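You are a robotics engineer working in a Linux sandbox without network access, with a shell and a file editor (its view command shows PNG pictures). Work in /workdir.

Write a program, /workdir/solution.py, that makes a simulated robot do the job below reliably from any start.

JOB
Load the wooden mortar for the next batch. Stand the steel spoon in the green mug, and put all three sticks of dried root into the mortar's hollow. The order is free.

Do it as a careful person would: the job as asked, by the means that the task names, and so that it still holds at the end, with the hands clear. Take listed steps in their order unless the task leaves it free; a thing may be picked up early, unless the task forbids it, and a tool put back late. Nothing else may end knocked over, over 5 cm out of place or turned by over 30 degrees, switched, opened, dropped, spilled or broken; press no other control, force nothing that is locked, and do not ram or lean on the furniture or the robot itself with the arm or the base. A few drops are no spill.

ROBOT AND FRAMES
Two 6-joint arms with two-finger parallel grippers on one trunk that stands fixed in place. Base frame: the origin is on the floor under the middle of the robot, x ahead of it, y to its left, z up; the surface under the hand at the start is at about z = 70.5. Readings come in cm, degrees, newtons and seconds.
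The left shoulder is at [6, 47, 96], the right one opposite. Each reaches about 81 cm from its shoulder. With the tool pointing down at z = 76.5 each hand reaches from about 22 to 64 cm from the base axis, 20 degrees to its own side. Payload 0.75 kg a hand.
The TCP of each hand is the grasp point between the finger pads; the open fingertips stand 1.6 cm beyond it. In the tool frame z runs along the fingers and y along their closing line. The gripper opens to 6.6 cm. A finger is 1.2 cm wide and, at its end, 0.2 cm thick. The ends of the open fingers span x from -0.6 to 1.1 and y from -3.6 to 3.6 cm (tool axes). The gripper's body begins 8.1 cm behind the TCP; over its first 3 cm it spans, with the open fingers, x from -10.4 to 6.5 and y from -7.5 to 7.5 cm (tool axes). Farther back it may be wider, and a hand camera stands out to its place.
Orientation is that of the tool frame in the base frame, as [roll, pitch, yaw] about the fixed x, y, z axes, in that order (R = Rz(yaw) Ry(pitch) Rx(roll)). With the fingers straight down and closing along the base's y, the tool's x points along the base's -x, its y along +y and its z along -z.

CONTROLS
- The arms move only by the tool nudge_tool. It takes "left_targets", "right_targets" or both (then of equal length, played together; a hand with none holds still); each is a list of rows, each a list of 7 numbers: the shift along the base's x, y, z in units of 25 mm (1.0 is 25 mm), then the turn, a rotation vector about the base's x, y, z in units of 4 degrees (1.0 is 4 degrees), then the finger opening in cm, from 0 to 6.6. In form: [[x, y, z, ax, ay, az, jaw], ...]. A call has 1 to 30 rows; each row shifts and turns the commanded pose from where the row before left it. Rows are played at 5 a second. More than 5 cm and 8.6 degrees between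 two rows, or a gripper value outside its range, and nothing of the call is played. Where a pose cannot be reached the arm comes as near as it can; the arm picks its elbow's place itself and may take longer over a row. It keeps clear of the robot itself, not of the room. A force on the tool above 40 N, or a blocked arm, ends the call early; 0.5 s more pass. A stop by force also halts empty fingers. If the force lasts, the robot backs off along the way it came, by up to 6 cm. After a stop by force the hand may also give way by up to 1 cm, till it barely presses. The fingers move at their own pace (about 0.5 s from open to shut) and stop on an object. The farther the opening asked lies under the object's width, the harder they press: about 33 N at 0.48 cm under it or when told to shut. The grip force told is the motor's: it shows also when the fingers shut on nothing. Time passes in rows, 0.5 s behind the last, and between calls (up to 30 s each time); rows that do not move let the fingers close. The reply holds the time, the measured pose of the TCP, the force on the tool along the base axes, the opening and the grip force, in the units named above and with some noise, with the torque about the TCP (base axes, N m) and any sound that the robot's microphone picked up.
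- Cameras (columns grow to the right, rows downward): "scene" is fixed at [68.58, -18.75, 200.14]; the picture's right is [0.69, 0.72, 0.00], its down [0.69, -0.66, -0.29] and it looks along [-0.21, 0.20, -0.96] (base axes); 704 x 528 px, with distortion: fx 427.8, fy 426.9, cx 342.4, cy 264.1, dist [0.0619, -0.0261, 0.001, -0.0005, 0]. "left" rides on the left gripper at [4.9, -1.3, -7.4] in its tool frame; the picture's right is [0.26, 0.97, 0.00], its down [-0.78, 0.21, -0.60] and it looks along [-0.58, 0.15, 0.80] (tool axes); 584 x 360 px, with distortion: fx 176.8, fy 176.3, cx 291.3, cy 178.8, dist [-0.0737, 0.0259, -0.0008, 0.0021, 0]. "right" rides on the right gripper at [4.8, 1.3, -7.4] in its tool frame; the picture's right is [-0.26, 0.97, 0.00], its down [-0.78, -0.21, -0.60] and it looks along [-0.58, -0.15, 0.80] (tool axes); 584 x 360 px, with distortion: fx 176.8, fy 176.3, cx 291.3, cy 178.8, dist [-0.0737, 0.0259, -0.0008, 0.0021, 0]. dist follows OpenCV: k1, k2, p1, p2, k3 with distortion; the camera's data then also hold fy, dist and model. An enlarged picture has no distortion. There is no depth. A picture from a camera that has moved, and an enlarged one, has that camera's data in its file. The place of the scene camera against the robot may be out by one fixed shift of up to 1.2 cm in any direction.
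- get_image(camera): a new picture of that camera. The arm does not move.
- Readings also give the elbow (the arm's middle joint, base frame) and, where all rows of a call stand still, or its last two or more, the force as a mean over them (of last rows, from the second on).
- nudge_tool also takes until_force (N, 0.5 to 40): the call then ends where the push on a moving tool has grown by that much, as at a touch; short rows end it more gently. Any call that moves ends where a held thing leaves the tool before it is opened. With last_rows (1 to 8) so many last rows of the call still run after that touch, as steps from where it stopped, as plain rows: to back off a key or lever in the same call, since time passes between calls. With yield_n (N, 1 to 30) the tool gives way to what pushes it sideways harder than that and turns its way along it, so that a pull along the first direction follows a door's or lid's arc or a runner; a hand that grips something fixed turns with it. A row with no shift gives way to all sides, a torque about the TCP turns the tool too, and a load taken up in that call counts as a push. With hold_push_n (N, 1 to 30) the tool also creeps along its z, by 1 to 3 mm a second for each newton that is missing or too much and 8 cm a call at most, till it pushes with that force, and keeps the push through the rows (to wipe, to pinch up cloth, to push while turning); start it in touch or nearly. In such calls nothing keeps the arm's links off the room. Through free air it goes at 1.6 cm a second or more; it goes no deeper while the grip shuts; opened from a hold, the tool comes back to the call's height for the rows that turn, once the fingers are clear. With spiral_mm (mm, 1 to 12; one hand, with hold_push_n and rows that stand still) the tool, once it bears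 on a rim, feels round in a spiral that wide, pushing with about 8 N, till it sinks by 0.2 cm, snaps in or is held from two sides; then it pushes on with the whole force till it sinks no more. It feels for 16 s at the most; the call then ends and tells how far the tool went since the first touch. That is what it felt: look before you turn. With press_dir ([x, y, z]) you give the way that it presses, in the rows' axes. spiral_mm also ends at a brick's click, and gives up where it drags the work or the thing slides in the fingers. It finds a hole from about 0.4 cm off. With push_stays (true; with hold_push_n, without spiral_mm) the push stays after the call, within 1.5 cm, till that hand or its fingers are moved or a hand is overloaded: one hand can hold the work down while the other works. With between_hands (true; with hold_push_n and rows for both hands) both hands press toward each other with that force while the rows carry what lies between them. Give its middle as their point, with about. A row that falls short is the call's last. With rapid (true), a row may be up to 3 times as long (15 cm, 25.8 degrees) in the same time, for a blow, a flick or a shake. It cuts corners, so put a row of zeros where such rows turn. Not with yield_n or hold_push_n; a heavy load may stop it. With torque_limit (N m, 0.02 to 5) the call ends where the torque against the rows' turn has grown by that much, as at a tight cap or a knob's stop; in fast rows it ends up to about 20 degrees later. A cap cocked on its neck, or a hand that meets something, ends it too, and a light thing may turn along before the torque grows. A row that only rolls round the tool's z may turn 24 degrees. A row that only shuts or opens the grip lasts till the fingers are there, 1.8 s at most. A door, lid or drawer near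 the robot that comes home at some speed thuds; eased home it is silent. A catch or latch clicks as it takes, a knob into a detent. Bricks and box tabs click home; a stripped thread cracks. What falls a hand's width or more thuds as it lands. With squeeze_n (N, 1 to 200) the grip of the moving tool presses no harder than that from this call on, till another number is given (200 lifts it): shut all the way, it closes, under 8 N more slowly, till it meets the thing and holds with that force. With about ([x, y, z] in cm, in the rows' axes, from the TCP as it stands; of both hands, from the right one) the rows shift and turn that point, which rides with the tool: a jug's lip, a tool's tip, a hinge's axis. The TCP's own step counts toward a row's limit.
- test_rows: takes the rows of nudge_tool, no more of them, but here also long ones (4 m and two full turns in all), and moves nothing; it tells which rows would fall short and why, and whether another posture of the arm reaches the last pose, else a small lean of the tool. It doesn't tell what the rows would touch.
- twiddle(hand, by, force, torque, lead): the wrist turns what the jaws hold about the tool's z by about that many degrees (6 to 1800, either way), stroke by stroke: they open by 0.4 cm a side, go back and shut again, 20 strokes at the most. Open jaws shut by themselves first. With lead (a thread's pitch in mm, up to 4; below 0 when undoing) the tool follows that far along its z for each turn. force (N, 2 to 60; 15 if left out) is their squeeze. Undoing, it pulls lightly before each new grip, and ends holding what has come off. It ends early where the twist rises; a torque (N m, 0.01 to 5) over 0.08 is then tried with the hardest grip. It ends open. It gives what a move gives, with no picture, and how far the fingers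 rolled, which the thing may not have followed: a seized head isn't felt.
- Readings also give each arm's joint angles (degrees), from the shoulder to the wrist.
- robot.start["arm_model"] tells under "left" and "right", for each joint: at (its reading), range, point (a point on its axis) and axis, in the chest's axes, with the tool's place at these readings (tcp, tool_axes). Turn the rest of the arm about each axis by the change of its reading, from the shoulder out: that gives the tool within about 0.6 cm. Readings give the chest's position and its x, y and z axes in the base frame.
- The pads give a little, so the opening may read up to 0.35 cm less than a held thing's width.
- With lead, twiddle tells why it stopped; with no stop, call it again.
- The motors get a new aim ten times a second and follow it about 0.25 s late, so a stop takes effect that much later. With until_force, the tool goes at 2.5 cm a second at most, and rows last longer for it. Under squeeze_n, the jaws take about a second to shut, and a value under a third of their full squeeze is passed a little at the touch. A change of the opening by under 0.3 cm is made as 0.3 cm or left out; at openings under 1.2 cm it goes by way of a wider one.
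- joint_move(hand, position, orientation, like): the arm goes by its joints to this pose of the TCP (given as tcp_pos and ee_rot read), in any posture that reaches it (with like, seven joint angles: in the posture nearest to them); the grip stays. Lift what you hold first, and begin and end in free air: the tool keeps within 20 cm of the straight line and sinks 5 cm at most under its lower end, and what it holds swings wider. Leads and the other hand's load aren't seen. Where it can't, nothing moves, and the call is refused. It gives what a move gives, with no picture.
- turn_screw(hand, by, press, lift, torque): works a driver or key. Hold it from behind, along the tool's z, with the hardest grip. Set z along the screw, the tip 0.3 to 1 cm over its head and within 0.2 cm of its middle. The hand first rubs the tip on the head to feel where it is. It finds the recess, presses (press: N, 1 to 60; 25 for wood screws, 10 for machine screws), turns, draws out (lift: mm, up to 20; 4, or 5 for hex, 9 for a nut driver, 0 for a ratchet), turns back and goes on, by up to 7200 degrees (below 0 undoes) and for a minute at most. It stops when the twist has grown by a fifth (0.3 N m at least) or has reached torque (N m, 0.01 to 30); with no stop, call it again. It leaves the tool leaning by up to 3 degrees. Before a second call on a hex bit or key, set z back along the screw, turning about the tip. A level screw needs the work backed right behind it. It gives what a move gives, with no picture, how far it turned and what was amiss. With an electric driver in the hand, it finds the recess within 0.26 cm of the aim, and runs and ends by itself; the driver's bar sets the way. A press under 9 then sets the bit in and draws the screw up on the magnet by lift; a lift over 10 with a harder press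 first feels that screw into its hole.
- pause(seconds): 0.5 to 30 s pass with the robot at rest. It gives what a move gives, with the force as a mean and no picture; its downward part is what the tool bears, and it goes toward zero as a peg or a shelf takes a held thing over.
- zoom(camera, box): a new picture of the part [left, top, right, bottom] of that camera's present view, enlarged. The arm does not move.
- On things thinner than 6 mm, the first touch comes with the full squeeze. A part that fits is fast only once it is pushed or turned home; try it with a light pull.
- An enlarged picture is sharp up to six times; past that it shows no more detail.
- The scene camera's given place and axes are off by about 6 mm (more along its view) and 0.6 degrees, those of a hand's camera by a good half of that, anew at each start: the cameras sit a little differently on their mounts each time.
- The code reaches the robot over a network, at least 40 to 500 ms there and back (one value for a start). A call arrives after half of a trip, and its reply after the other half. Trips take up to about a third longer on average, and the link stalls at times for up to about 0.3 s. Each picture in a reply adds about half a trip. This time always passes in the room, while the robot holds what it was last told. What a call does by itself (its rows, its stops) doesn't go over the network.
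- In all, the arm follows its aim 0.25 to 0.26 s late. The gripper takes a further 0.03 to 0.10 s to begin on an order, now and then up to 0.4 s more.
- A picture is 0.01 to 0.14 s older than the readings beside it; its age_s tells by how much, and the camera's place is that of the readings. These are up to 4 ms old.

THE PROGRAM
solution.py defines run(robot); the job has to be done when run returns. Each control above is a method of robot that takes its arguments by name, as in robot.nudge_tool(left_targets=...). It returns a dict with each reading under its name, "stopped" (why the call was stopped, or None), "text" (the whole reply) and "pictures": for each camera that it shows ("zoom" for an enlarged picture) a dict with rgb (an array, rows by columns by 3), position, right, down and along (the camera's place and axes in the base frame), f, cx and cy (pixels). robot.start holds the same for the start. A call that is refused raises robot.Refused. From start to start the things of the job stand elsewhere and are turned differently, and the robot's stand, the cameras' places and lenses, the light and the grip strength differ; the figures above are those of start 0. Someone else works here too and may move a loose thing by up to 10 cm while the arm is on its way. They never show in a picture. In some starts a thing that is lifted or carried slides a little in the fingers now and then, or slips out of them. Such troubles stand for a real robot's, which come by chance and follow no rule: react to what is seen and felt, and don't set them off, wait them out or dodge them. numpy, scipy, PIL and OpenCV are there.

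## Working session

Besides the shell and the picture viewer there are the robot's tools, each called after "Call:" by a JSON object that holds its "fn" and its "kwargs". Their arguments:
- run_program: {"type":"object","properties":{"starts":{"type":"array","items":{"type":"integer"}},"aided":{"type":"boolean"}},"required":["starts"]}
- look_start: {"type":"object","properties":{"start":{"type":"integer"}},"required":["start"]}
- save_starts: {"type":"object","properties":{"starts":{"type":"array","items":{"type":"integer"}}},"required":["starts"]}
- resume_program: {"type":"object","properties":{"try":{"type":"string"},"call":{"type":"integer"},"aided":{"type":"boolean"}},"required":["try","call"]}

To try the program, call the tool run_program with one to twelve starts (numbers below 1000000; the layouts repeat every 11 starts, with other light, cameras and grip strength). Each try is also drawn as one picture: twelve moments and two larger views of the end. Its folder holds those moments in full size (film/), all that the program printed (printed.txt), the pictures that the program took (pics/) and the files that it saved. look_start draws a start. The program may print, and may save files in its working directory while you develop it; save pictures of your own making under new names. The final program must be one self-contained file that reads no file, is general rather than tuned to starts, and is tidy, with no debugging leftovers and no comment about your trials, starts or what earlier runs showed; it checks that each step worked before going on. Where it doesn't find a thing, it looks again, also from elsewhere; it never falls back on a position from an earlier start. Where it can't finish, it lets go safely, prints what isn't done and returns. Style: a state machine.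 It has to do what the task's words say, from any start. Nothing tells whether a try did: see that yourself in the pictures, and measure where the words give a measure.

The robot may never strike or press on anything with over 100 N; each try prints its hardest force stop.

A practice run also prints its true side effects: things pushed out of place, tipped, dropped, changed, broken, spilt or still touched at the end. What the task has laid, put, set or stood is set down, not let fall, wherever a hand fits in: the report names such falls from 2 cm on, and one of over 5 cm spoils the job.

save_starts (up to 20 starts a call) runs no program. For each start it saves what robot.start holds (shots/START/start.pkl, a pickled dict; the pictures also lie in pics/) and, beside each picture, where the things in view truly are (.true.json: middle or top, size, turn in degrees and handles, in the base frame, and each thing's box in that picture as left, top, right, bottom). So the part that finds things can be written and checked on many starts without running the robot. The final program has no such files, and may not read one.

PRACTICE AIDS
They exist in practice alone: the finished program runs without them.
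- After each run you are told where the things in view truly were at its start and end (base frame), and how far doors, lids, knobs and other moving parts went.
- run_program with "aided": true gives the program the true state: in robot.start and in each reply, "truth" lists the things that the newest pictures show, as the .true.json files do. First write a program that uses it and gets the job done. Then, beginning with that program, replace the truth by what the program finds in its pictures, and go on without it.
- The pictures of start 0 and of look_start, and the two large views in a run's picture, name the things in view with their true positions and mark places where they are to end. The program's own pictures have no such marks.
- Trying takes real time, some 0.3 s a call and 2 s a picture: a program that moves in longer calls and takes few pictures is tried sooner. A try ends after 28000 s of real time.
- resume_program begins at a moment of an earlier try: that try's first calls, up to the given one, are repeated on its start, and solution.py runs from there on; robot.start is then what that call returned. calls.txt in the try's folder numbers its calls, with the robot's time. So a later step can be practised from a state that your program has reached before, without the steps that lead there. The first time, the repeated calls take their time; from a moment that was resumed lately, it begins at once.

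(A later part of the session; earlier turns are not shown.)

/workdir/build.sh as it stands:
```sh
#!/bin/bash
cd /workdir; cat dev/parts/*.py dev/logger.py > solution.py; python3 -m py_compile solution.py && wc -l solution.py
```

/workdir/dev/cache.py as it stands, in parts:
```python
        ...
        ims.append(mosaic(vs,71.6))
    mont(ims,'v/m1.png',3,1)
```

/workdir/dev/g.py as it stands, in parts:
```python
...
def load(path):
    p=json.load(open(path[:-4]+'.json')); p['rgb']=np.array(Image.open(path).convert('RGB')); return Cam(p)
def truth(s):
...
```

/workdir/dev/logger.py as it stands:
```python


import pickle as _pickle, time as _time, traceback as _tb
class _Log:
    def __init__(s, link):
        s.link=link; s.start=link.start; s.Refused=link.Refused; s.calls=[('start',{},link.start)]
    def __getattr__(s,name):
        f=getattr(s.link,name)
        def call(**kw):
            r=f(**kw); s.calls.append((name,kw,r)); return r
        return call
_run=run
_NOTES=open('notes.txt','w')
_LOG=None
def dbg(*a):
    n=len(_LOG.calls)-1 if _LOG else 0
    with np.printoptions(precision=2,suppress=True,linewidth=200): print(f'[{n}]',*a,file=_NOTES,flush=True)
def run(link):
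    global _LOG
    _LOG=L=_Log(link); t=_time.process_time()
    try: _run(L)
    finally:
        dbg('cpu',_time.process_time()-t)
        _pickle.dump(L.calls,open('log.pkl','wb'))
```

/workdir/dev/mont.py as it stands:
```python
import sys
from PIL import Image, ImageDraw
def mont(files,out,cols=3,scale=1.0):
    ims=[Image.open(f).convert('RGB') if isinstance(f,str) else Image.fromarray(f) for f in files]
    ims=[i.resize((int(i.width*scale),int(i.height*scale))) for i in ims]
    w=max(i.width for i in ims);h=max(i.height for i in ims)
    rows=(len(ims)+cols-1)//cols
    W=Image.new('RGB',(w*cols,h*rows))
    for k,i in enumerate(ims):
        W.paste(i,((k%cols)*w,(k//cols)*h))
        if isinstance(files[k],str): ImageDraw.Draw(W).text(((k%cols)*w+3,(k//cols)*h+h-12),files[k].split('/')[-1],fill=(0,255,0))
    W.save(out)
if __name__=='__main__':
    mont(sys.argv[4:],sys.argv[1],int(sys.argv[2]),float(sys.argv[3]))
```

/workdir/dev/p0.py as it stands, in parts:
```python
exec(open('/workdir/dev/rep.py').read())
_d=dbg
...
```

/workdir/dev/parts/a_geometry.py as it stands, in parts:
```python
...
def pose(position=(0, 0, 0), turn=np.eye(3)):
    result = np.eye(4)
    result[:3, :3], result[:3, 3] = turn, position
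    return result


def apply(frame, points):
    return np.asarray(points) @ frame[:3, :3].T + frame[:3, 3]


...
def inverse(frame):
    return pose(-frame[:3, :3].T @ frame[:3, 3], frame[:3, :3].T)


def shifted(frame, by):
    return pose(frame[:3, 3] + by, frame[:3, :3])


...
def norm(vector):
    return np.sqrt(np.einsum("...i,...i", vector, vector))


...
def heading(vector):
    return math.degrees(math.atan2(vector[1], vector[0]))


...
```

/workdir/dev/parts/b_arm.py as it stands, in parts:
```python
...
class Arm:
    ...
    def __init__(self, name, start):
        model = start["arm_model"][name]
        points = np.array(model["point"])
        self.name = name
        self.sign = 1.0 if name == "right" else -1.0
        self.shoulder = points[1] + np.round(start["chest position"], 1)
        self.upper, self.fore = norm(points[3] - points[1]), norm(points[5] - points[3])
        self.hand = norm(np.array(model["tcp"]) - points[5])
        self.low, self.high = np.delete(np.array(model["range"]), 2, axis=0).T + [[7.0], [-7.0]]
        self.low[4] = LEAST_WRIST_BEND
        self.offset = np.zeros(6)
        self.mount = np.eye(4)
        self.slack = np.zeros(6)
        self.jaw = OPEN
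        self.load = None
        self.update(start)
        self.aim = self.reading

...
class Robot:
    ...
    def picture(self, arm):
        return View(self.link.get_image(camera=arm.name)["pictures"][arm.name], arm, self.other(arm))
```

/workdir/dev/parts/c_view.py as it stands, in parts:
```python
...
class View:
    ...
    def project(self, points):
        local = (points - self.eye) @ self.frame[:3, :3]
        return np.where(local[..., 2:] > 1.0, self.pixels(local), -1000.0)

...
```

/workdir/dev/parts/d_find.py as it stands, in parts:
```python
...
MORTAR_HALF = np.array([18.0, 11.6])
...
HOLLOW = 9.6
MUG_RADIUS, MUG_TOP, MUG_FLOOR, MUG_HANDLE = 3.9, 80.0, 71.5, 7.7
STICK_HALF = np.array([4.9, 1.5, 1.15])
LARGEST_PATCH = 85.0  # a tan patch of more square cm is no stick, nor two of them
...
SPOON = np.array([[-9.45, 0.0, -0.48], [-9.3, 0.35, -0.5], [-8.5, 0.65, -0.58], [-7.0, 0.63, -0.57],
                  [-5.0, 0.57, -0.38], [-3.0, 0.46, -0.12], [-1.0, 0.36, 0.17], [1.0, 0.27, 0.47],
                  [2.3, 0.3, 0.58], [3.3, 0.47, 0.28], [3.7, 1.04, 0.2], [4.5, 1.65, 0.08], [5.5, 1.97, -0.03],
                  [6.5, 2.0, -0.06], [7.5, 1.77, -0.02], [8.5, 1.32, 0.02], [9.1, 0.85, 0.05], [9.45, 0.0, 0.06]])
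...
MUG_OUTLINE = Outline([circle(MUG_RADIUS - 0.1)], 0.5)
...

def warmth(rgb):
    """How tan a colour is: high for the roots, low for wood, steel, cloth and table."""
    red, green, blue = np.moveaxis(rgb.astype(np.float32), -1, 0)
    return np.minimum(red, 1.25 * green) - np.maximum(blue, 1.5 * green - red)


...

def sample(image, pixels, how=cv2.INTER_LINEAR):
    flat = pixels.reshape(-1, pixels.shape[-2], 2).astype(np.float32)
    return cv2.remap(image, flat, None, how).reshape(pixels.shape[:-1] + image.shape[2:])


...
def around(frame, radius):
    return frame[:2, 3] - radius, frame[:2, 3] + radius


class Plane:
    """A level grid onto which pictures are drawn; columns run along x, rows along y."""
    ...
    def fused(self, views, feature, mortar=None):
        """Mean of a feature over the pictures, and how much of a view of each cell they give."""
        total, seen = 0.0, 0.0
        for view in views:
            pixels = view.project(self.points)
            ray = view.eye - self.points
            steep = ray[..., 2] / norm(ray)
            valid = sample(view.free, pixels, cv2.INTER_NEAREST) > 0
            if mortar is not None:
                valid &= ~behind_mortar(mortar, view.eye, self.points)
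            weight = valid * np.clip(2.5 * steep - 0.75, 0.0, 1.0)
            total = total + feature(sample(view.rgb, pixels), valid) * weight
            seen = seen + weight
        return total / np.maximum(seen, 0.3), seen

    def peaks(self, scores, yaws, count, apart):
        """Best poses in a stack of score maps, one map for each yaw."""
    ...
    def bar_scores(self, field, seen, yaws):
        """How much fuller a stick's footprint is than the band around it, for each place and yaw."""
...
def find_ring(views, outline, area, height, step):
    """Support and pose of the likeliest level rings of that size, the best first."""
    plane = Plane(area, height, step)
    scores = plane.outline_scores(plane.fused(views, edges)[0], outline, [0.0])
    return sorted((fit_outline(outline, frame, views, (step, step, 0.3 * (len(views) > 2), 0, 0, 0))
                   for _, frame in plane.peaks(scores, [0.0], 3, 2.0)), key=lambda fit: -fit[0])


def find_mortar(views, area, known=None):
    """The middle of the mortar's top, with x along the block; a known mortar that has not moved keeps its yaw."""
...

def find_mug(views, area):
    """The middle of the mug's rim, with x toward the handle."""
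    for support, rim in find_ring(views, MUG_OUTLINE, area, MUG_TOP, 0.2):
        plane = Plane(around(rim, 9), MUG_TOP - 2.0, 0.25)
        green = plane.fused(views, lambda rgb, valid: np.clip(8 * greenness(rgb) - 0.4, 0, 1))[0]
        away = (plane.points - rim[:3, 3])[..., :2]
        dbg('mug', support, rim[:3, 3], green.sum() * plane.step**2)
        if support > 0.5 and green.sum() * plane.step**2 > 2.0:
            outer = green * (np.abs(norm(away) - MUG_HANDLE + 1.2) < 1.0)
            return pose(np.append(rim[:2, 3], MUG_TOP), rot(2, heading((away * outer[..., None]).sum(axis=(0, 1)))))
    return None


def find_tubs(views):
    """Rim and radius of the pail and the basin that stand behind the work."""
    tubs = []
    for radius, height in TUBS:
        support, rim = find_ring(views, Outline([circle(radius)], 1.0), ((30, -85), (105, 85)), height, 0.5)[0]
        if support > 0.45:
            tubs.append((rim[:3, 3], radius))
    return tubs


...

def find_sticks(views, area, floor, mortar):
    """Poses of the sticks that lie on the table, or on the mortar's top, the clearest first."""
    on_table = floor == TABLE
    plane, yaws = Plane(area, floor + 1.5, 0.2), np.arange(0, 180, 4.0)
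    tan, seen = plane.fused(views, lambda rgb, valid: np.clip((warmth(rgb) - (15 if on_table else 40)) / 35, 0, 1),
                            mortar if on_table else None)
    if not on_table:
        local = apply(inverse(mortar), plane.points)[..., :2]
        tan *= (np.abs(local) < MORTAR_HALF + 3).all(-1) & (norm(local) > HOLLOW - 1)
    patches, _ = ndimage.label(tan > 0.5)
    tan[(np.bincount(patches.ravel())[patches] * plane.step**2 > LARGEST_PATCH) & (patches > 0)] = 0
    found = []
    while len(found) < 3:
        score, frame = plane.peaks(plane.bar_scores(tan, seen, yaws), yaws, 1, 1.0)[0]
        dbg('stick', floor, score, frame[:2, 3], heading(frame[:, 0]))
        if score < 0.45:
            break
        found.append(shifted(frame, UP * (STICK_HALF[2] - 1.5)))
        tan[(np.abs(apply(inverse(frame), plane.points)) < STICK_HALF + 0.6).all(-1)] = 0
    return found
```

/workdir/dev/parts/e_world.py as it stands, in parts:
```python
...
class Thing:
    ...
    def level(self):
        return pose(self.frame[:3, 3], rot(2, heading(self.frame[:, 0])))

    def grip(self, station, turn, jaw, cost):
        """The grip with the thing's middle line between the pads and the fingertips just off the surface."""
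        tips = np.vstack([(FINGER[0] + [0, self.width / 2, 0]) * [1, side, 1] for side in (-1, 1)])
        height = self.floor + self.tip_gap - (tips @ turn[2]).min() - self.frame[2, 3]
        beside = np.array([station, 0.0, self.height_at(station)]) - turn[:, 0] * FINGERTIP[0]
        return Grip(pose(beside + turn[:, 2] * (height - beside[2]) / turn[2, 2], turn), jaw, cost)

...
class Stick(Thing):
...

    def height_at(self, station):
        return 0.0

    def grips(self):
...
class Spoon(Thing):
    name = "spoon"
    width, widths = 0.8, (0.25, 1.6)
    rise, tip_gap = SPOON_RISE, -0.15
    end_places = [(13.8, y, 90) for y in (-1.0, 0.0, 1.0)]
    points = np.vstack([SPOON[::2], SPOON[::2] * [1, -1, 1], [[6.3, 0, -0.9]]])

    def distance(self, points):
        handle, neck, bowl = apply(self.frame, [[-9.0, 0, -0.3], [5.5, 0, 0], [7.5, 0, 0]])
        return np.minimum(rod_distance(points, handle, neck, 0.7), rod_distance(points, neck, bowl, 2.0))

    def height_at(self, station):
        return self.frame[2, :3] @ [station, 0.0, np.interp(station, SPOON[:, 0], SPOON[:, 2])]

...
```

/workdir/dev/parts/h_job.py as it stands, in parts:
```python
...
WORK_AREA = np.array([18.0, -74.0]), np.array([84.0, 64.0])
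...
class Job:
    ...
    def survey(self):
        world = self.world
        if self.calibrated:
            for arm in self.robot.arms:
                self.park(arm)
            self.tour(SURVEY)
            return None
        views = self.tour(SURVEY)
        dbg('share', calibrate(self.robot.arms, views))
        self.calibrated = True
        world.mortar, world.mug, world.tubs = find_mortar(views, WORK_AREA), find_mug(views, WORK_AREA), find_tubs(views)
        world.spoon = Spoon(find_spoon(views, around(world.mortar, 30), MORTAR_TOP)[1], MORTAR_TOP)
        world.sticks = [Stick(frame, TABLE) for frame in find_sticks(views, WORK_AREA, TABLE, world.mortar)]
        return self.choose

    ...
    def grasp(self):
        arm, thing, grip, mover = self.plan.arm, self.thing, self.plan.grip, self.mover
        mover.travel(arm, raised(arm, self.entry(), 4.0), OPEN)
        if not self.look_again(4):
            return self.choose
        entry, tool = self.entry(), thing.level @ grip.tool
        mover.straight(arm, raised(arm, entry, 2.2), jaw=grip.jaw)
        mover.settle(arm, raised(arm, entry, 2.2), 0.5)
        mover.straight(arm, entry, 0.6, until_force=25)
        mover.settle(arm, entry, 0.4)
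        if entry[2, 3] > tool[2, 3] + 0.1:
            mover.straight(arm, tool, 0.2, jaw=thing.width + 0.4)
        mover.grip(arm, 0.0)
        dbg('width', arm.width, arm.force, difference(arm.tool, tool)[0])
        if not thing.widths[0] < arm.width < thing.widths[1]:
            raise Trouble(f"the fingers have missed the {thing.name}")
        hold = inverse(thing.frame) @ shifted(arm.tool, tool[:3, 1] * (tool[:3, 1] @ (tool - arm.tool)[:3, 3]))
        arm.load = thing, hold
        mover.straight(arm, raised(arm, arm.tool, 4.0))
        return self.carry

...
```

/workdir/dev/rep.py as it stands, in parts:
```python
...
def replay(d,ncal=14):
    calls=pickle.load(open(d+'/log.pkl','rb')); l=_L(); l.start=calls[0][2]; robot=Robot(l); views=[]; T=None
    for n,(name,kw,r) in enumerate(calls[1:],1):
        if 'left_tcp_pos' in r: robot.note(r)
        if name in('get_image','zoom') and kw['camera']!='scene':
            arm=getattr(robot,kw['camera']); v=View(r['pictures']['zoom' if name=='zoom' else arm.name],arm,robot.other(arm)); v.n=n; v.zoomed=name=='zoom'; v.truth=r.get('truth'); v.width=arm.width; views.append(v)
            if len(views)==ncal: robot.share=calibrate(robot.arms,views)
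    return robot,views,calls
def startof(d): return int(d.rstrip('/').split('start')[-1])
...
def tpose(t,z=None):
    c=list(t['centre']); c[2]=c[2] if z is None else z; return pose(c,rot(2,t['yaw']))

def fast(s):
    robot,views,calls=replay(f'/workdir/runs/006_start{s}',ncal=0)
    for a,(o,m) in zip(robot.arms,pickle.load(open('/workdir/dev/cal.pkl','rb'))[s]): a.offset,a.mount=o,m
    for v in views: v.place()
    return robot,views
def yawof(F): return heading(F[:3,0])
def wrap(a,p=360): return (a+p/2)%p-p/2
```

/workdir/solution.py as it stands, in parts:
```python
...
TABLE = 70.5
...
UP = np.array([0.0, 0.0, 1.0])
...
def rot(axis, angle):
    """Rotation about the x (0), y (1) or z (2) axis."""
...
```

```bash
cd /workdir && python3 - <<'E'
p='dev/parts/b_arm.py'; s=open(p).read()
s=s.replace("        self.mount = np.eye(4)\n","        self.mount = np.eye(4)\n        self.white = np.ones(3, np.float32)\n"); open(p,'w').write(s)
p='dev/parts/d_find.py'; s=open(p).read()
a=s.index("def warmth(rgb):"); b=s.index("def sample(")
s=s[:a]+'''def tan(rgb, valid=None):
    """1 for the colour of the roots, 0 for wood, steel, cloth and table."""
    red, green, blue = np.moveaxis(rgb, -1, 0)
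    warmth = np.minimum(red, 1.25 * green) - np.maximum(blue, 2.5 * green - 1.6 * red)
    return np.clip(10 * warmth / (red + 40) - 0.9, 0, 1)


def green(rgb, valid=None):
    return np.clip(8 * (rgb[..., 1] - np.maximum(rgb[..., 0], rgb[..., 2])) / (rgb[..., 1] + 25) - 0.4, 0, 1)


def red(rgb, valid=None):
    return np.clip(8 * (rgb[..., 0] - 2 * np.maximum(rgb[..., 1], rgb[..., 2])) / (rgb[..., 0] + 40), 0, 1)


'''+s[b:]
s=s.replace("feature(sample(view.rgb, pixels), valid)","feature(sample(view.rgb, pixels) * view.arm.white, valid)")
a=s.index("def find_mug("); b=s.index("def find_tubs(")
s=s[:a]+'''def balance_colours(arm, views, mortar):
    """Set the camera's gains so that the mortar's bare wood looks grey."""
    points = apply(mortar, [(x, y, 0) for x in (-16, -14, -12, 12, 14, 16) for y in range(-8, 9, 2)])
    colours = []
    for view in views:
        pixels = view.project(points[None])
        if view.arm is arm:
            colours += list(sample(view.rgb, pixels)[sample(view.free, pixels, cv2.INTER_NEAREST) > 0])
    if len(colours) > 20:
        colours = np.array(colours, np.float32) + 1
        arm.white = 160 / np.median(colours[:, 1]) * np.median(colours[:, 1:2] / colours, axis=0)


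def find_mug(views, area):
    """The middle of the mug's rim, with x toward the handle."""
    for support, rim in find_ring(views, MUG_OUTLINE, area, MUG_TOP, 0.2):
        plane = Plane(around(rim, 9), MUG_TOP - 2.5, 0.25)
        glaze = ndimage.gaussian_filter(plane.fused(views, green)[0], 2)
        away = (plane.points - rim[:3, 3])[..., :2]
        dbg('mug', support, rim[:3, 3], glaze.sum() * plane.step**2)
        if support > 0.5 and glaze.sum() * plane.step**2 > 2.0:
            handle = np.argmax(glaze * (np.abs(norm(away) - MUG_HANDLE + 1.2) < 0.5))
            return pose(np.append(rim[:2, 3], MUG_TOP), rot(2, heading(away.reshape(-1, 2)[handle])))
    return None


'''+s[b:]
a=s.index("def find_sticks(")
s=s[:a]+'''def find_sticks(views, area, floor, mortar):
    """Poses of the sticks that lie on the table, or on the mortar's top, the clearest first."""
    plane, yaws = Plane(area, floor + 1.5, 0.2), np.arange(0, 180, 4.0)
    field, seen = plane.fused(views, tan, mortar if floor == TABLE else None)
    if floor != TABLE:
        local = apply(inverse(mortar), plane.points)[..., :2]
        field *= (np.abs(local) < MORTAR_HALF + 3).all(-1) & (norm(local) > HOLLOW - 1)
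    # The brush is tan as well, but it is larger and has a red tip.
    patches = ndimage.label(field > 0.4)[0]
    painted = ndimage.binary_dilation(ndimage.binary_erosion(plane.fused(views, red)[0] > 0.5), iterations=6)
    large = np.flatnonzero(np.bincount(patches.ravel()) * plane.step**2 > LARGEST_PATCH)
    field[np.isin(patches, [*patches[painted], *large]) & (patches > 0)] = 0
    found = []
    while len(found) < 3:
        score, frame = plane.peaks(plane.bar_scores(field, seen, yaws), yaws, 1, 1.0)[0]
        dbg('stick', floor, score, frame[:2, 3], heading(frame[:, 0]))
        if score < 0.5:
            break
        found.append(shifted(frame, UP * (STICK_HALF[2] - 1.5)))
        field[(np.abs(apply(inverse(frame), plane.points)) < STICK_HALF + 0.6).all(-1)] = 0
    return found
'''
open(p,'w').write(s)
p='dev/parts/h_job.py'; s=open(p).read()
s=s.replace('''        world.mortar, world.mug, world.tubs = find_mortar(views, WORK_AREA), find_mug(views, WORK_AREA), find_tubs(views)
''','''        world.mortar = find_mortar(views, WORK_AREA)
        for arm in self.robot.arms:
            balance_colours(arm, views, world.mortar)
        world.mug, world.tubs = find_mug(views, WORK_AREA), find_tubs(views)
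''')
open(p,'w').write(s)
E
cat > /tmp/a.py <<'E'
exec(open('/workdir/dev/rep.py').read())
ims=[]
for d in [f'runs/006_start{s}' for s in range(22,32)]+['runs/007_start35','runs/007_start34']:
    s=startof(d); L=[]
    dbg=lambda *a:L.append(a)
    r,vs=fast(s) if s<34 else replay(d)[:2]
    vs=vs[:14]; T=truth(s); M=tpose(T['mortar'],83)
    for a in r.arms: balance_colours(a,vs,M)
    G=find_mug(vs,WORK_AREA); find_sticks(vs,WORK_AREA,TABLE,M); find_sticks(vs,around(M,24),83,M)
    print(s,round(wrap(yawof(G)-T['mug']['yaw'])),[round(x[2],2) for x in L if x[0]=='stick'],[a.white.round(2) for a in r.arms])
    P=Plane(WORK_AREA,72,.3); f=P.fused(vs,tan,M)[0]; g=P.fused(vs,red)[0]
    ims.append((np.dstack([np.maximum(f,g),f,f])[::-1,::-1].transpose(1,0,2)*255).astype(np.uint8))
mont(ims,'v/m1.png',3,1)
E
python3 /tmp/a.py
```

```text
22 2 [0.9, 0.9, 0.88, 0.19] [array([0.95, 0.92, 0.88], dtype=float32), array([1.1 , 1.11, 1.11], dtype=float32)]
23 1 [0.88, 0.86, 0.75, 0.24] [array([0.81, 0.84, 0.86], dtype=float32), array([0.9 , 0.95, 0.97], dtype=float32)]
24 -2 [0.9, 0.89, 0.82, 0.29] [array([1.08, 1.16, 1.23], dtype=float32), array([0.92, 1.01, 1.11], dtype=float32)]
25 -1 [0.88, 0.88, 0.86, 0.25] [array([1.06, 1.12, 1.18], dtype=float32), array([1.19, 1.19, 1.23], dtype=float32)]
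26 -2 [0.91, 0.9, 0.83, 0.22] [array([1.  , 1.1 , 1.17], dtype=float32), array([1.22, 1.24, 1.25], dtype=float32)]
27 4 [0.9, 0.87, 0.86, 0.3] [array([1.12, 1.16, 1.2 ], dtype=float32), array([1.11, 1.07, 1.07], dtype=float32)]
28 -2 [0.9, 0.9, 0.86, 0.29] [array([1.15, 1.17, 1.22], dtype=float32), array([1.15, 1.23, 1.35], dtype=float32)]
29 -5 [0.9, 0.86, 0.84, 0.25] [array([1.14, 1.17, 1.19], dtype=float32), array([1.23, 1.24, 1.27], dtype=float32)]
30 4 [0.89, 0.86, 0.86, 0.24] [array([0.93, 0.99, 1.02], dtype=float32), array([1.03, 1.11, 1.17], dtype=float32)]
31 1 [0.9, 0.89, 0.85, 0.19] [array([1.1 , 1.12, 1.16], dtype=float32), array([1.26, 1.25, 1.3 ], dtype=float32)]
35 0 [0.9, 0.9, 0.84, 0.28] [array([1.32, 1.31, 1.37], dtype=float32), array([1.05, 1.03, 1.06], dtype=float32)]
34 -1 [0.88, 0.86, 0.79, 0.24] [array([0.95, 0.96, 1.  ], dtype=float32), array([0.82, 0.85, 0.9 ], dtype=float32)]
```

View /workdir/v/m1.png

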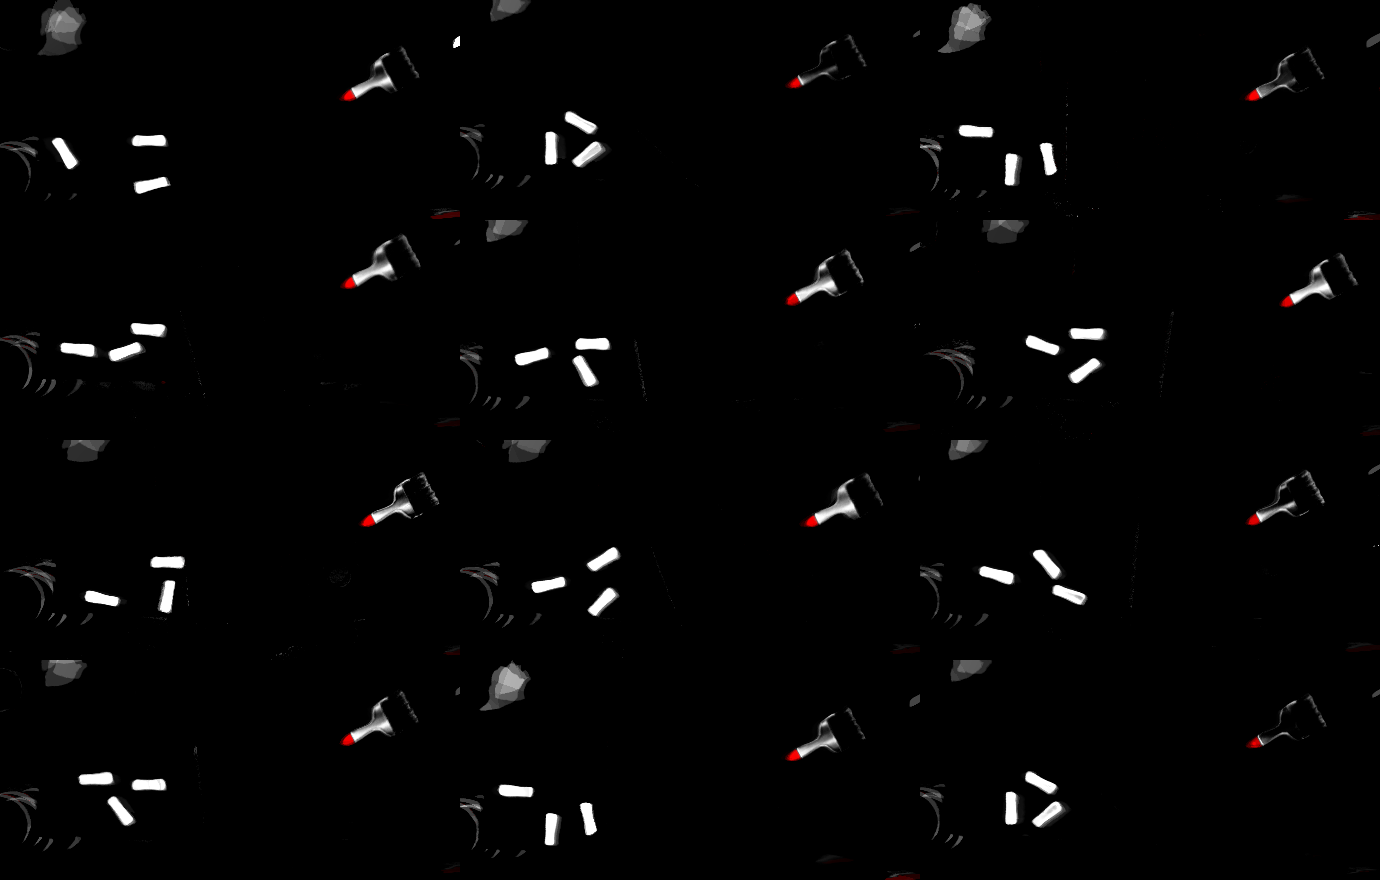

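```bash
cd /workdir && python3 - <<'E'
p='dev/parts/e_world.py'; s=open(p).read()
s=s.replace("beside = np.array([station, 0.0, self.height_at(station)]) - turn[:, 0] * FINGERTIP[0]","beside = self.pinch_point(station) - turn[:, 0] * FINGERTIP[0]")
s=s.replace('''    def height_at(self, station):
        return 0.0
''','''    def pinch_point(self, station):
        return np.array([station, 0.0, 0.0])
''').replace('''    def height_at(self, station):
        return self.frame[2, :3] @ [station, 0.0, np.interp(station, SPOON[:, 0], SPOON[:, 2])]
''','''    def pinch_point(self, station):
        """Where the arched handle will be once the first finger has rocked the spoon level."""
        height = self.frame[2, :3] @ [station, 0.0, np.interp(station, SPOON[:, 0], SPOON[:, 2])]
        return np.array([station, 0.7 * self.frame[2, 1] * (self.frame[2, 2] > 0), height])
''').replace("(0.25, 1.6)","(0.08, 1.6)")
open(p,'w').write(s)
p='dev/parts/h_job.py'; s=open(p).read()
s=s.replace("        arm.load = thing, hold\n","        arm.load = thing, hold\n        self.robot.picture(arm)\n")
open(p,'w').write(s)
E
./build.sh
```

```text
1306 solution.py
```

Call:
{"fn": "run_program", "kwargs": {"starts": [34,35,36,37,38,39], "aided": true}}

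```text
start 34: the program ran to its end; ended at 287 s after 153 calls; force stops 0; side effects: none; picture: runs/008_start34/film.png
truly, at the start (base frame, cm): steel spoon middle [43.3, -22.1, 83.8], turned -133.0 degrees; mug middle [38.7, -42.8, 75.2], turned -103.0 degrees; phone stand middle [83.9, 78.5, 89.5], turned -5.0 degrees; stick of dried root middle [37.6, 25.9, 71.6], turned 129.0 degrees; wooden mortar middle [42.9, -8.7, 76.7], turned -133.0 degrees; stick of dried root middle [47.3, 28.2, 71.7], turned 61.0 degrees; stick of dried root middle [39.3, 36.9, 71.6], turned -179.0 degrees
truly, at the end (base frame, cm): steel spoon middle [39.8, -38.4, 78.8], turned -97.0 degrees; mug middle [38.7, -42.8, 75.2], turned -103.0 degrees; phone stand middle [83.9, 78.5, 89.5], turned -5.0 degrees; stick of dried root middle [46.4, -5.8, 78.2], turned 112.0 degrees; wooden mortar middle [42.9, -8.7, 76.7], turned -133.0 degrees; stick of dried root middle [41.8, -7.4, 77.9], turned -47.0 degrees; stick of dried root middle [42.9, -8.9, 75.9], turned -134.0 degrees; blue pail middle [68.3, 45.3, 80.4], turned -90.0 degrees; white dosing cup middle [73.2, 41.4, 74.1], turned -90.0 degrees
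truly, parts that move: bristles of the flat brush turns from -45 (shut) to 45 (open) degrees: 1.3 at the start, 1.3 to 1.3 on the way, 1.3 at the end

start 35: the program ran to its end; ended at 103 s after 52 calls; force stops 0; side effects: root is still touched; picture: runs/008_start35/film.png
truly, at the start (base frame, cm): steel spoon middle [33.5, -1.2, 83.8], turned 179.0 degrees; mug middle [41.6, -32.3, 75.2], turned 52.0 degrees; phone stand middle [78.2, 72.7, 89.5], turned -19.0 degrees; stick of dried root middle [32.5, 36.8, 71.6], turned 175.0 degrees; wooden mortar middle [43.1, 8.1, 76.7], turned 179.0 degrees; stick of dried root middle [35.8, 25.3, 71.7], turned -168.0 degrees; stick of dried root middle [44.0, 47.2, 71.6], turned 86.0 degrees; blue pail middle [63.3, 45.3, 80.4], turned -90.0 degrees
truly, at the end (base frame, cm): steel spoon middle [40.0, -31.1, 78.8], turned -77.0 degrees; mug middle [41.6, -32.3, 75.2], turned 52.0 degrees; phone stand middle [78.2, 72.7, 89.5], turned -19.0 degrees; stick of dried root middle [32.5, 36.8, 71.6], turned 175.0 degrees; wooden mortar middle [43.1, 8.1, 76.7], turned 179.0 degrees; stick of dried root middle [35.8, 25.3, 71.7], turned -168.0 degrees; stick of dried root middle [44.3, 47.2, 71.6], turned 85.0 degrees; blue pail middle [63.3, 45.3, 80.4], turned -90.0 degrees; white dosing cup middle [68.2, 41.4, 74.1], turned -90.0 degrees; orange lid middle [32.8, 77.8, 53.5], turned -90.0 degrees; blue pail lid middle [31.6, 78.4, 55.3], turned -90.0 degrees; iron pestle middle [72.0, 26.5, 72.3], turned -90.0 degrees; flat brush middle [58.5, -42.5, 71.3], turned -62.0 degrees; big store tub middle [32.8, 77.8, 43.3], turned -90.0 degrees
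truly, parts that move: bristles of the flat brush turns from -45 (shut) to 45 (open) degrees: 1.3 at the start, 1.3 to 1.3 on the way, 1.3 at the end
grasp: stopped in row 2 (left hand): the held thing left the tool; the commanded pose is now the measured one

start 36: the program ran to its end; ended at 108 s after 59 calls; force stops 0; side effects: root is still touched; picture: runs/008_start36/film.png
truly, at the start (base frame, cm): steel spoon middle [51.1, 5.6, 83.8], turned 16.0 degrees; mug middle [41.3, -31.9, 75.2], turned -87.0 degrees; phone stand middle [94.8, 66.8, 89.5], turned 39.0 degrees; stick of dried root middle [44.1, 26.3, 71.6], turned -70.0 degrees; wooden mortar middle [44.4, -6.0, 76.7], turned 16.0 degrees; stick of dried root middle [50.8, 19.5, 71.7], turned 85.0 degrees; stick of dried root middle [44.7, 40.5, 71.6], turned -96.0 degrees; blue pail middle [73.3, 40.3, 80.4], turned -90.0 degrees
truly, at the end (base frame, cm): steel spoon middle [43.1, -28.2, 78.7], turned -131.0 degrees; mug middle [41.3, -31.9, 75.2], turned -86.0 degrees; phone stand middle [94.8, 66.8, 89.5], turned 39.0 degrees; stick of dried root middle [44.1, 26.3, 71.6], turned -70.0 degrees; wooden mortar middle [44.4, -6.0, 76.7], turned 16.0 degrees; stick of dried root middle [50.8, 19.5, 71.7], turned 85.0 degrees; stick of dried root middle [43.4, -5.2, 77.7], turned 144.0 degrees; low red stool middle [55.0, 5.0, 42.3], turned -86.0 degrees
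truly, parts that move: bristles of the flat brush turns from -45 (shut) to 45 (open) degrees: 1.3 at the start, 1.3 to 1.3 on the way, 1.3 at the end
place: stopped in row 3 (left hand): the force on the tool changed by as much as was asked; the commanded pose now lies on the row's line, as far along as the tool got

start 37: the program ran to its end; ended at 41 s after 28 calls; force stops 0; side effects: none; picture: runs/008_start37/film.png
truly, at the start (base frame, cm): steel spoon middle [51.3, -16.4, 83.8], turned -80.0 degrees; mug middle [46.6, -43.5, 75.2], turned 62.0 degrees; phone stand middle [81.0, 73.0, 89.5], turned -10.0 degrees; stick of dried root middle [38.8, 26.5, 71.6], turned 29.0 degrees; wooden mortar middle [40.4, -8.6, 76.7], turned -80.0 degrees; stick of dried root middle [47.0, 24.0, 71.7], turned -90.0 degrees; stick of dried root middle [43.3, 42.1, 71.6], turned 104.0 degrees
truly, at the end (base frame, cm): steel spoon middle [51.3, -16.4, 83.8], turned -80.0 degrees; mug middle [46.6, -43.5, 75.2], turned 62.0 degrees; phone stand middle [81.0, 73.0, 89.5], turned -10.0 degrees; stick of dried root middle [38.8, 26.5, 71.6], turned 29.0 degrees; wooden mortar middle [40.4, -8.6, 76.7], turned -80.0 degrees; stick of dried root middle [47.0, 24.0, 71.7], turned -90.0 degrees; stick of dried root middle [43.3, 42.1, 71.6], turned 104.0 degrees; flat brush middle [63.5, -42.5, 71.3], turned -62.0 degrees; lilac basin middle [85.5, -33.5, 75.6], turned -90.0 degrees; blue pail middle [68.3, 45.3, 80.4], turned -90.0 degrees
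truly, parts that move: bristles of the flat brush turns from -45 (shut) to 45 (open) degrees: 1.3 at the start, 1.3 to 1.3 on the way, 1.3 at the end
grasp: stopped in row 4 (right hand): the force on the tool changed by as much as was asked; the commanded pose now lies on the row's line, as far along as the tool got

start 38: the program crashed; ended at 165 s after 97 calls; force stops 0; side effects: root is still touched; picture: runs/008_start38/film.png
truly, at the start (base frame, cm): steel spoon middle [49.8, -13.5, 83.8], turned -8.0 degrees; mug middle [44.9, -51.3, 75.2], turned -141.0 degrees; phone stand middle [83.3, 66.4, 89.5], turned -21.0 degrees; stick of dried root middle [39.1, 14.6, 71.6], turned -53.0 degrees; wooden mortar middle [39.0, -21.4, 76.7], turned -9.0 degrees; stick of dried root middle [50.2, 14.1, 71.7], turned 89.0 degrees; stick of dried root middle [46.5, 27.3, 71.6], turned 70.0 degrees
truly, at the end (base frame, cm): steel spoon middle [48.3, -48.5, 78.7], turned -138.0 degrees; mug middle [44.9, -51.3, 75.2], turned -141.0 degrees; phone stand middle [83.3, 66.4, 89.5], turned -21.0 degrees; stick of dried root middle [39.1, 14.6, 71.6], turned -53.0 degrees; wooden mortar middle [39.0, -21.4, 76.7], turned -9.0 degrees; stick of dried root middle [49.9, 14.2, 74.9], turned 87.0 degrees; stick of dried root middle [38.8, -21.5, 76.1], turned -144.0 degrees; blue pail middle [68.3, 35.3, 80.4], turned -90.0 degrees; white dosing cup middle [73.2, 31.4, 74.1], turned -90.0 degrees; iron pestle middle [77.0, 16.5, 72.3], turned -90.0 degrees
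truly, parts that move: bristles of the flat brush turns from -45 (shut) to 45 (open) degrees: 1.3 at the start, 1.3 to 1.3 on the way, 1.3 at the end
Traceback (most recent call last):
  File "solution.py", line 1303, in run
    try: _run(L)
         ~~~~^^^
  File "solution.py", line 1282, in run
    Job(robot).run()
    ~~~~~~~~~~~~~~^^
  File "solution.py", line 1120, in run
    state = state()
  File "solution.py", line 1231, in carry
    self.mover.travel(arm, lookout)
    ~~~~~~~~~~~~~~~~~^^^^^^^^^^^^^^
  File "solution.py", line 1054, in travel
    self.run(arm, self.route(arm, goal, 2.5 if arm.load else 4.0), jaw)
                  ~~~~~~~~~~^^^^^^^^^^^^^^^^^^^^^^^^^^^^^^^^^^^^^
  File "solution.py", line 1030, in route
    corners = [raised(arm, tool, max(0.0, height - tool[2, 3])) for tool in (arm.tool, goal)]
                                                   ~~~~^^^^^^
TypeError: 'NoneType' object is not subscriptable

start 39: the program crashed; ended at 115 s after 53 calls; force stops 0; side effects: root is still touched; picture: runs/008_start39/film.png
truly, at the start (base frame, cm): steel spoon middle [53.7, -18.8, 83.8], turned -85.0 degrees; mug middle [45.0, -37.6, 75.2], turned 7.0 degrees; phone stand middle [95.2, 63.9, 89.5], turned 139.0 degrees; stick of dried root middle [36.6, 14.0, 71.6], turned -10.0 degrees; wooden mortar middle [43.6, -10.1, 76.7], turned -85.0 degrees; stick of dried root middle [47.0, 14.0, 71.7], turned -90.0 degrees; stick of dried root middle [35.7, 33.7, 71.6], turned 78.0 degrees
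truly, at the end (base frame, cm): steel spoon middle [43.3, -35.1, 78.8], turned -86.0 degrees; mug middle [45.0, -37.6, 75.2], turned 7.0 degrees; phone stand middle [95.2, 63.9, 89.5], turned 139.0 degrees; stick of dried root middle [36.6, 14.0, 71.6], turned -10.0 degrees; wooden mortar middle [43.6, -10.1, 76.7], turned -85.0 degrees; stick of dried root middle [47.0, 14.0, 71.7], turned -90.0 degrees; stick of dried root middle [35.6, 33.6, 75.7], turned 78.0 degrees; blue pail middle [68.3, 35.3, 80.4], turned -90.0 degrees; white dosing cup middle [73.2, 31.4, 74.1], turned -90.0 degrees; blue pail lid middle [36.6, 68.4, 55.3], turned -90.0 degrees; orange lid middle [37.8, 67.8, 53.5], turned -90.0 degrees
truly, parts that move: bristles of the flat brush turns from -45 (shut) to 45 (open) degrees: 1.3 at the start, 1.3 to 1.3 on the way, 1.3 at the end
Traceback (most recent call last):
  File "solution.py", line 1303, in run
    try: _run(L)
         ~~~~^^^
  File "solution.py", line 1282, in run
    Job(robot).run()
    ~~~~~~~~~~~~~~^^
  File "solution.py", line 1120, in run
    state = state()
  File "solution.py", line 1231, in carry
    self.mover.travel(arm, lookout)
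    ~~~~~~~~~~~~~~~~~^^^^^^^^^^^^^^
  File "solution.py", line 1054, in travel
    self.run(arm, self.route(arm, goal, 2.5 if arm.load else 4.0), jaw)
                  ~~~~~~~~~~^^^^^^^^^^^^^^^^^^^^^^^^^^^^^^^^^^^^^
  File "solution.py", line 1030, in route
    corners = [raised(arm, tool, max(0.0, height - tool[2, 3])) for tool in (arm.tool, goal)]
                                                   ~~~~^^^^^^
TypeError: 'NoneType' object is not subscriptable
```

```bash
cd /workdir && cat > dev/n.sh <<'E'
#!/bin/bash
# n.sh rundir from to : notes without noise
grep -v -E "^\[[0-9]+\] (stick|hollow|mug |again|held|==)" runs/$1/notes.txt | grep -v "^ \[" | awk -F'[][]' -v a=$2 -v b=$3 '$2>=a && $2<=b' | cut -c1-150
E
chmod +x dev/n.sh; dev/n.sh 008_start35 45 60; echo; dev/n.sh 008_start36 45 60; echo; dev/n.sh 008_start37 22 30; echo; grep -h -E "width|in hand" runs/008*/notes.txt; tail -n 3 runs/008_start37/calls.txt | cut -c1-400; python3 - <<'E'
import pickle
c=pickle.load(open('/workdir/runs/008_start37/log.pkl','rb'))
print(c[-1][2]['text'][:700]); print(c[-1][1])
E
```

```text
[45] travel right [-0.33 -0.11 -0.36] [-0.47  1.87  0.95]
[46] travel left [0.25 0.07 0.59] [-1.25 -1.72  0.15]
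[47] seen [0.2 0.2 0. ] [0. 0. 0.]
[48] travel left [0.09 0.16 0.08] [ 0.15 -0.11 -0.05]
[49] seen [ 0.2 -0.2  0. ] [0. 0. 4.]
[50] straight left [0.08 0.01 0.02] [-0.17 -0.04  0.09] F [-11.    2.4   5.7]
[51] straight left [ 0.13 -0.06 -0.01] [ 0.3  -0.07 -0.31] F [-9.  -0.3  7.5]
[52] cpu 15.089739848

[45] travel right [-0.24 -0.13 -0.01] [0.02 0.7  0.17]
[46] travel left [ 0.37 -0.03  0.82] [ 0.01 -2.92 -0.07]
[47] seen [ 0.2 -0.   0. ] [0. 0. 0.]
[48] travel left [ 0.19 -0.16 -0.18] [-0.11  0.12  0.04]
[49] seen [ 0. -0.  0.] [0. 0. 0.]
[50] straight left [ 0.05 -0.06 -0.01] [ 0.03 -0.04  0.02] F [-10.2   3.6   6.1]
[51] straight left [ 0.02  0.08 -0.02] [ 0.11 -0.1   0.13] F [-9.5  4.   7.3]
[52] width 3.14 [-8.5  3.4  5.8] [-0.06  0.09 -0.02]
[54] straight left [ 0.06 -0.07  0.38] [-0.13 -0.19  0.24] F [11.8 -3.5 -9.6]
[54] target 2.0677300831933056 [[ 0.19 -0.14 -0.97]
[55] travel left [-0.48  0.11  0.53] [-2.65  0.56 -0.86]
[56] mortar moved [-0.06  0.23  0.  ] [0. 0. 0.]
[56] target 2.0332456790199993 [[ 0.19 -0.14 -0.97]
[57] travel left [ 0.03 -0.2  -0.12] [-0.11 -0.38  0.33]
[58] straight left [ 0.1  -0.13  0.12] [ 0.11 -0.03  0.05] F [ 2.9 -2.9  5.8]
[59] cpu 15.917524016000002

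[22] travel left [-0.12  0.22  0.02] [-0.07 -0.05 -0.47]
[23] travel right [ 0.22  0.41 -0.15] [ 0.65 -1.34  0.68]
[24] seen [-0.03  0.08 -0.01] [ 0.11 -0.73  0.12]
[25] travel right [0.34 0.19 0.09] [-0.02 -0.14 -0.1 ]
[26] seen [0.01 0.04 0.  ] [ 0.56 -2.82 -0.25]
[27] straight right [-0.14  0.01  0.08] [ 0.01 -0.33 -0.27] F [-23.9 -18.9  -0.3]
[28] cpu 10.733197066

[29] width 0.76 [6.8 7.  8.7] [ 0.13 -0.17 -0.15]
[33] in hand 0.4380691628266615 [ 0.41  0.03 -0.62] [4.27 5.74 2.31]
[53] width 2.94 [-1.2  1.7  6.1] [-0.11  0.01  0.05]
[73] width 3.0 [4.  5.2 8.8] [-0.1   0.15  0.19]
[94] width 3.02 [-8.9  6.6  7.5] [0.03 0.1  0.04]
[119] width 2.53 [-3.   3.1  5.9] [-0.14  0.14 -0.02]
[29] width 0.75 [ 0.  -0.1  7.7] [-0.08  0.02 -0.22]
[33] in hand 0.5356818700897672 [0.32 0.14 0.05] [-4.24  2.82  1.88]
[30] width 0.78 [-10.5 -18.2   4.4] [ 0.06  0.25 -0.13]
[34] in hand 0.4646263113086418 [ 0.16  0.04 -0.28] [-1.08 -0.64  2.67]
[52] width 3.14 [-8.5  3.4  5.8] [-0.06  0.09 -0.02]
[29] width 0.76 [-1.6 -3.   4.7] [-0.05  0.   -0.12]
[33] in hand 0.4510265657411911 [ 0.21  0.2  -0.16] [-5.78  3.25  0.54]
[52] width 3.0 [-7.6  7.7  6.6] [-0.1   0.11  0.  ]
[74] width 2.97 [ 4.2  7.9 11.9] [ 0.01 -0.1  -0.04]
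[95] width 2.97 [-3.2  3.   5.6] [-0.06  0.16  0.12]
[29] width 0.76 [19.6 13.7 12.1] [-0.04 -0.05 -0.23]
[33] in hand 0.44141383560024716 [ 0.14  0.28 -0.39] [-5.83  0.02  0.81]
[51] width 3.0 [-3.   2.3  4.6] [-0.28  0.24 -0.08]
26 38.4 s get_image
27 39.4 s nudge_tool
28 41.3 s nudge_tool
t: 41.3
left_tcp_pos: [36.81, 41.52, 106.2]
left_ee_rot: [179.7, 1.9, 179.3]
left_ft_force: [4.1, -0.3, 3.6]
left_torque: [-0.02, 0.3, -0.02]
left_grip_width: 6.61
left_finger_force: 0.1
left_joint angles: [10.4, -10.0, 0.0, 100.8, -0.6, 87.4, 9.7]
left_elbow: [6.69, 46.89, 126.6]
right_tcp_pos: [50.93, -13.67, 84.62]
right_ee_rot: [-179.6, -10.9, -78.6]
right_ft_force: [-19.0, -15.4, -3.3]
right_torque: [0.21, -0.36, 0.08]
right_grip_width: 3.61
right_finger_force: 0.0
right_joint angles: [40.1, 54.4, 0.0, 44.0, -9.8, 86.6, -60.4]
right_elbow: [27.31, -29.09, 108.6]
right joints allow a turn about the tool's z of: [230.0, -110.0]
chest position: [0.01, -0.0, 95.99]
chest axes: [[1.0, 0.0, 0
{'right_targets': [[-0.13821469133232825, -0.018930572967215654, -0.33220697136225114, -0.14027676981978693, 0.07848989084691715, 0.05085754990664953, 3.6], [-0.025005216686045627, 0.006639967565055827, -0.21636222523500806, 0.001340613895524904, -0.017664119928028847, -0.009513667089047714, 3.6], [-0.01931509680139811, -0.0013002917701477657, -0.21671575096811466, 0.004832849149678197, -0.014962576191771266, -0.017606952664330343, 3.6], [-0.019304309314446755, -0.0012633655992509319, -0.21670188562422937, 0.004866312888633521, -0.01493540261525752, -0.01771811443740217, 3.6]], 'until_force': 25}
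```

```bash
cd /workdir && cat > /tmp/a.py <<'E'
exec(open('/workdir/dev/rep.py').read())
dbg=lambda *a:None
r,vs,c=replay('runs/008_start34')
for v in vs[14:]:
    print(v.n,v.arm.name[0],round(v.width,1),end=' | ')
ims=[v.rgb for v in vs[14:] if v.n>50 and norm(v.eye[:2]-[42.9,-8.7])<22 and v.eye[2]<104][:16]
mont(ims,'v/m1.png',4,.68)
E
python3 /tmp/a.py
```

```text
24 r 6.6 | 26 r 6.6 | 30 r 0.8 | 33 r 0.8 | 36 r 0.8 | 40 r 0.8 | 44 r 6.6 | 47 l 6.6 | 49 l 6.6 | 54 l 2.9 | 57 l 3.0 | 61 l 3.0 | 65 l 6.6 | 68 r 6.6 | 70 r 6.6 | 74 r 3.0 | 77 r 3.0 | 82 r 3.0 | 86 r 6.6 | 89 l 6.6 | 91 l 6.6 | 95 l 3.0 | 98 l 3.0 | 102 l 3.0 | 106 l 6.6 | 110 l 6.6 | 113 l 6.6 | 115 l 6.6 | 120 l 2.5 | 123 l 2.5 | 127 l 2.5 | 131 l 6.6 | 134 l 6.6 | 135 r 6.6 | 137 l 6.6 | 138 r 6.6 | 140 l 6.6 | 141 r 6.6 | 143 l 6.6 | 144 r 6.6 | 146 l 6.6 | 147 r 6.6 | 149 l 6.6 | 150 r 6.6 | 152 l 6.6 | 153 r 6.6 | 
```

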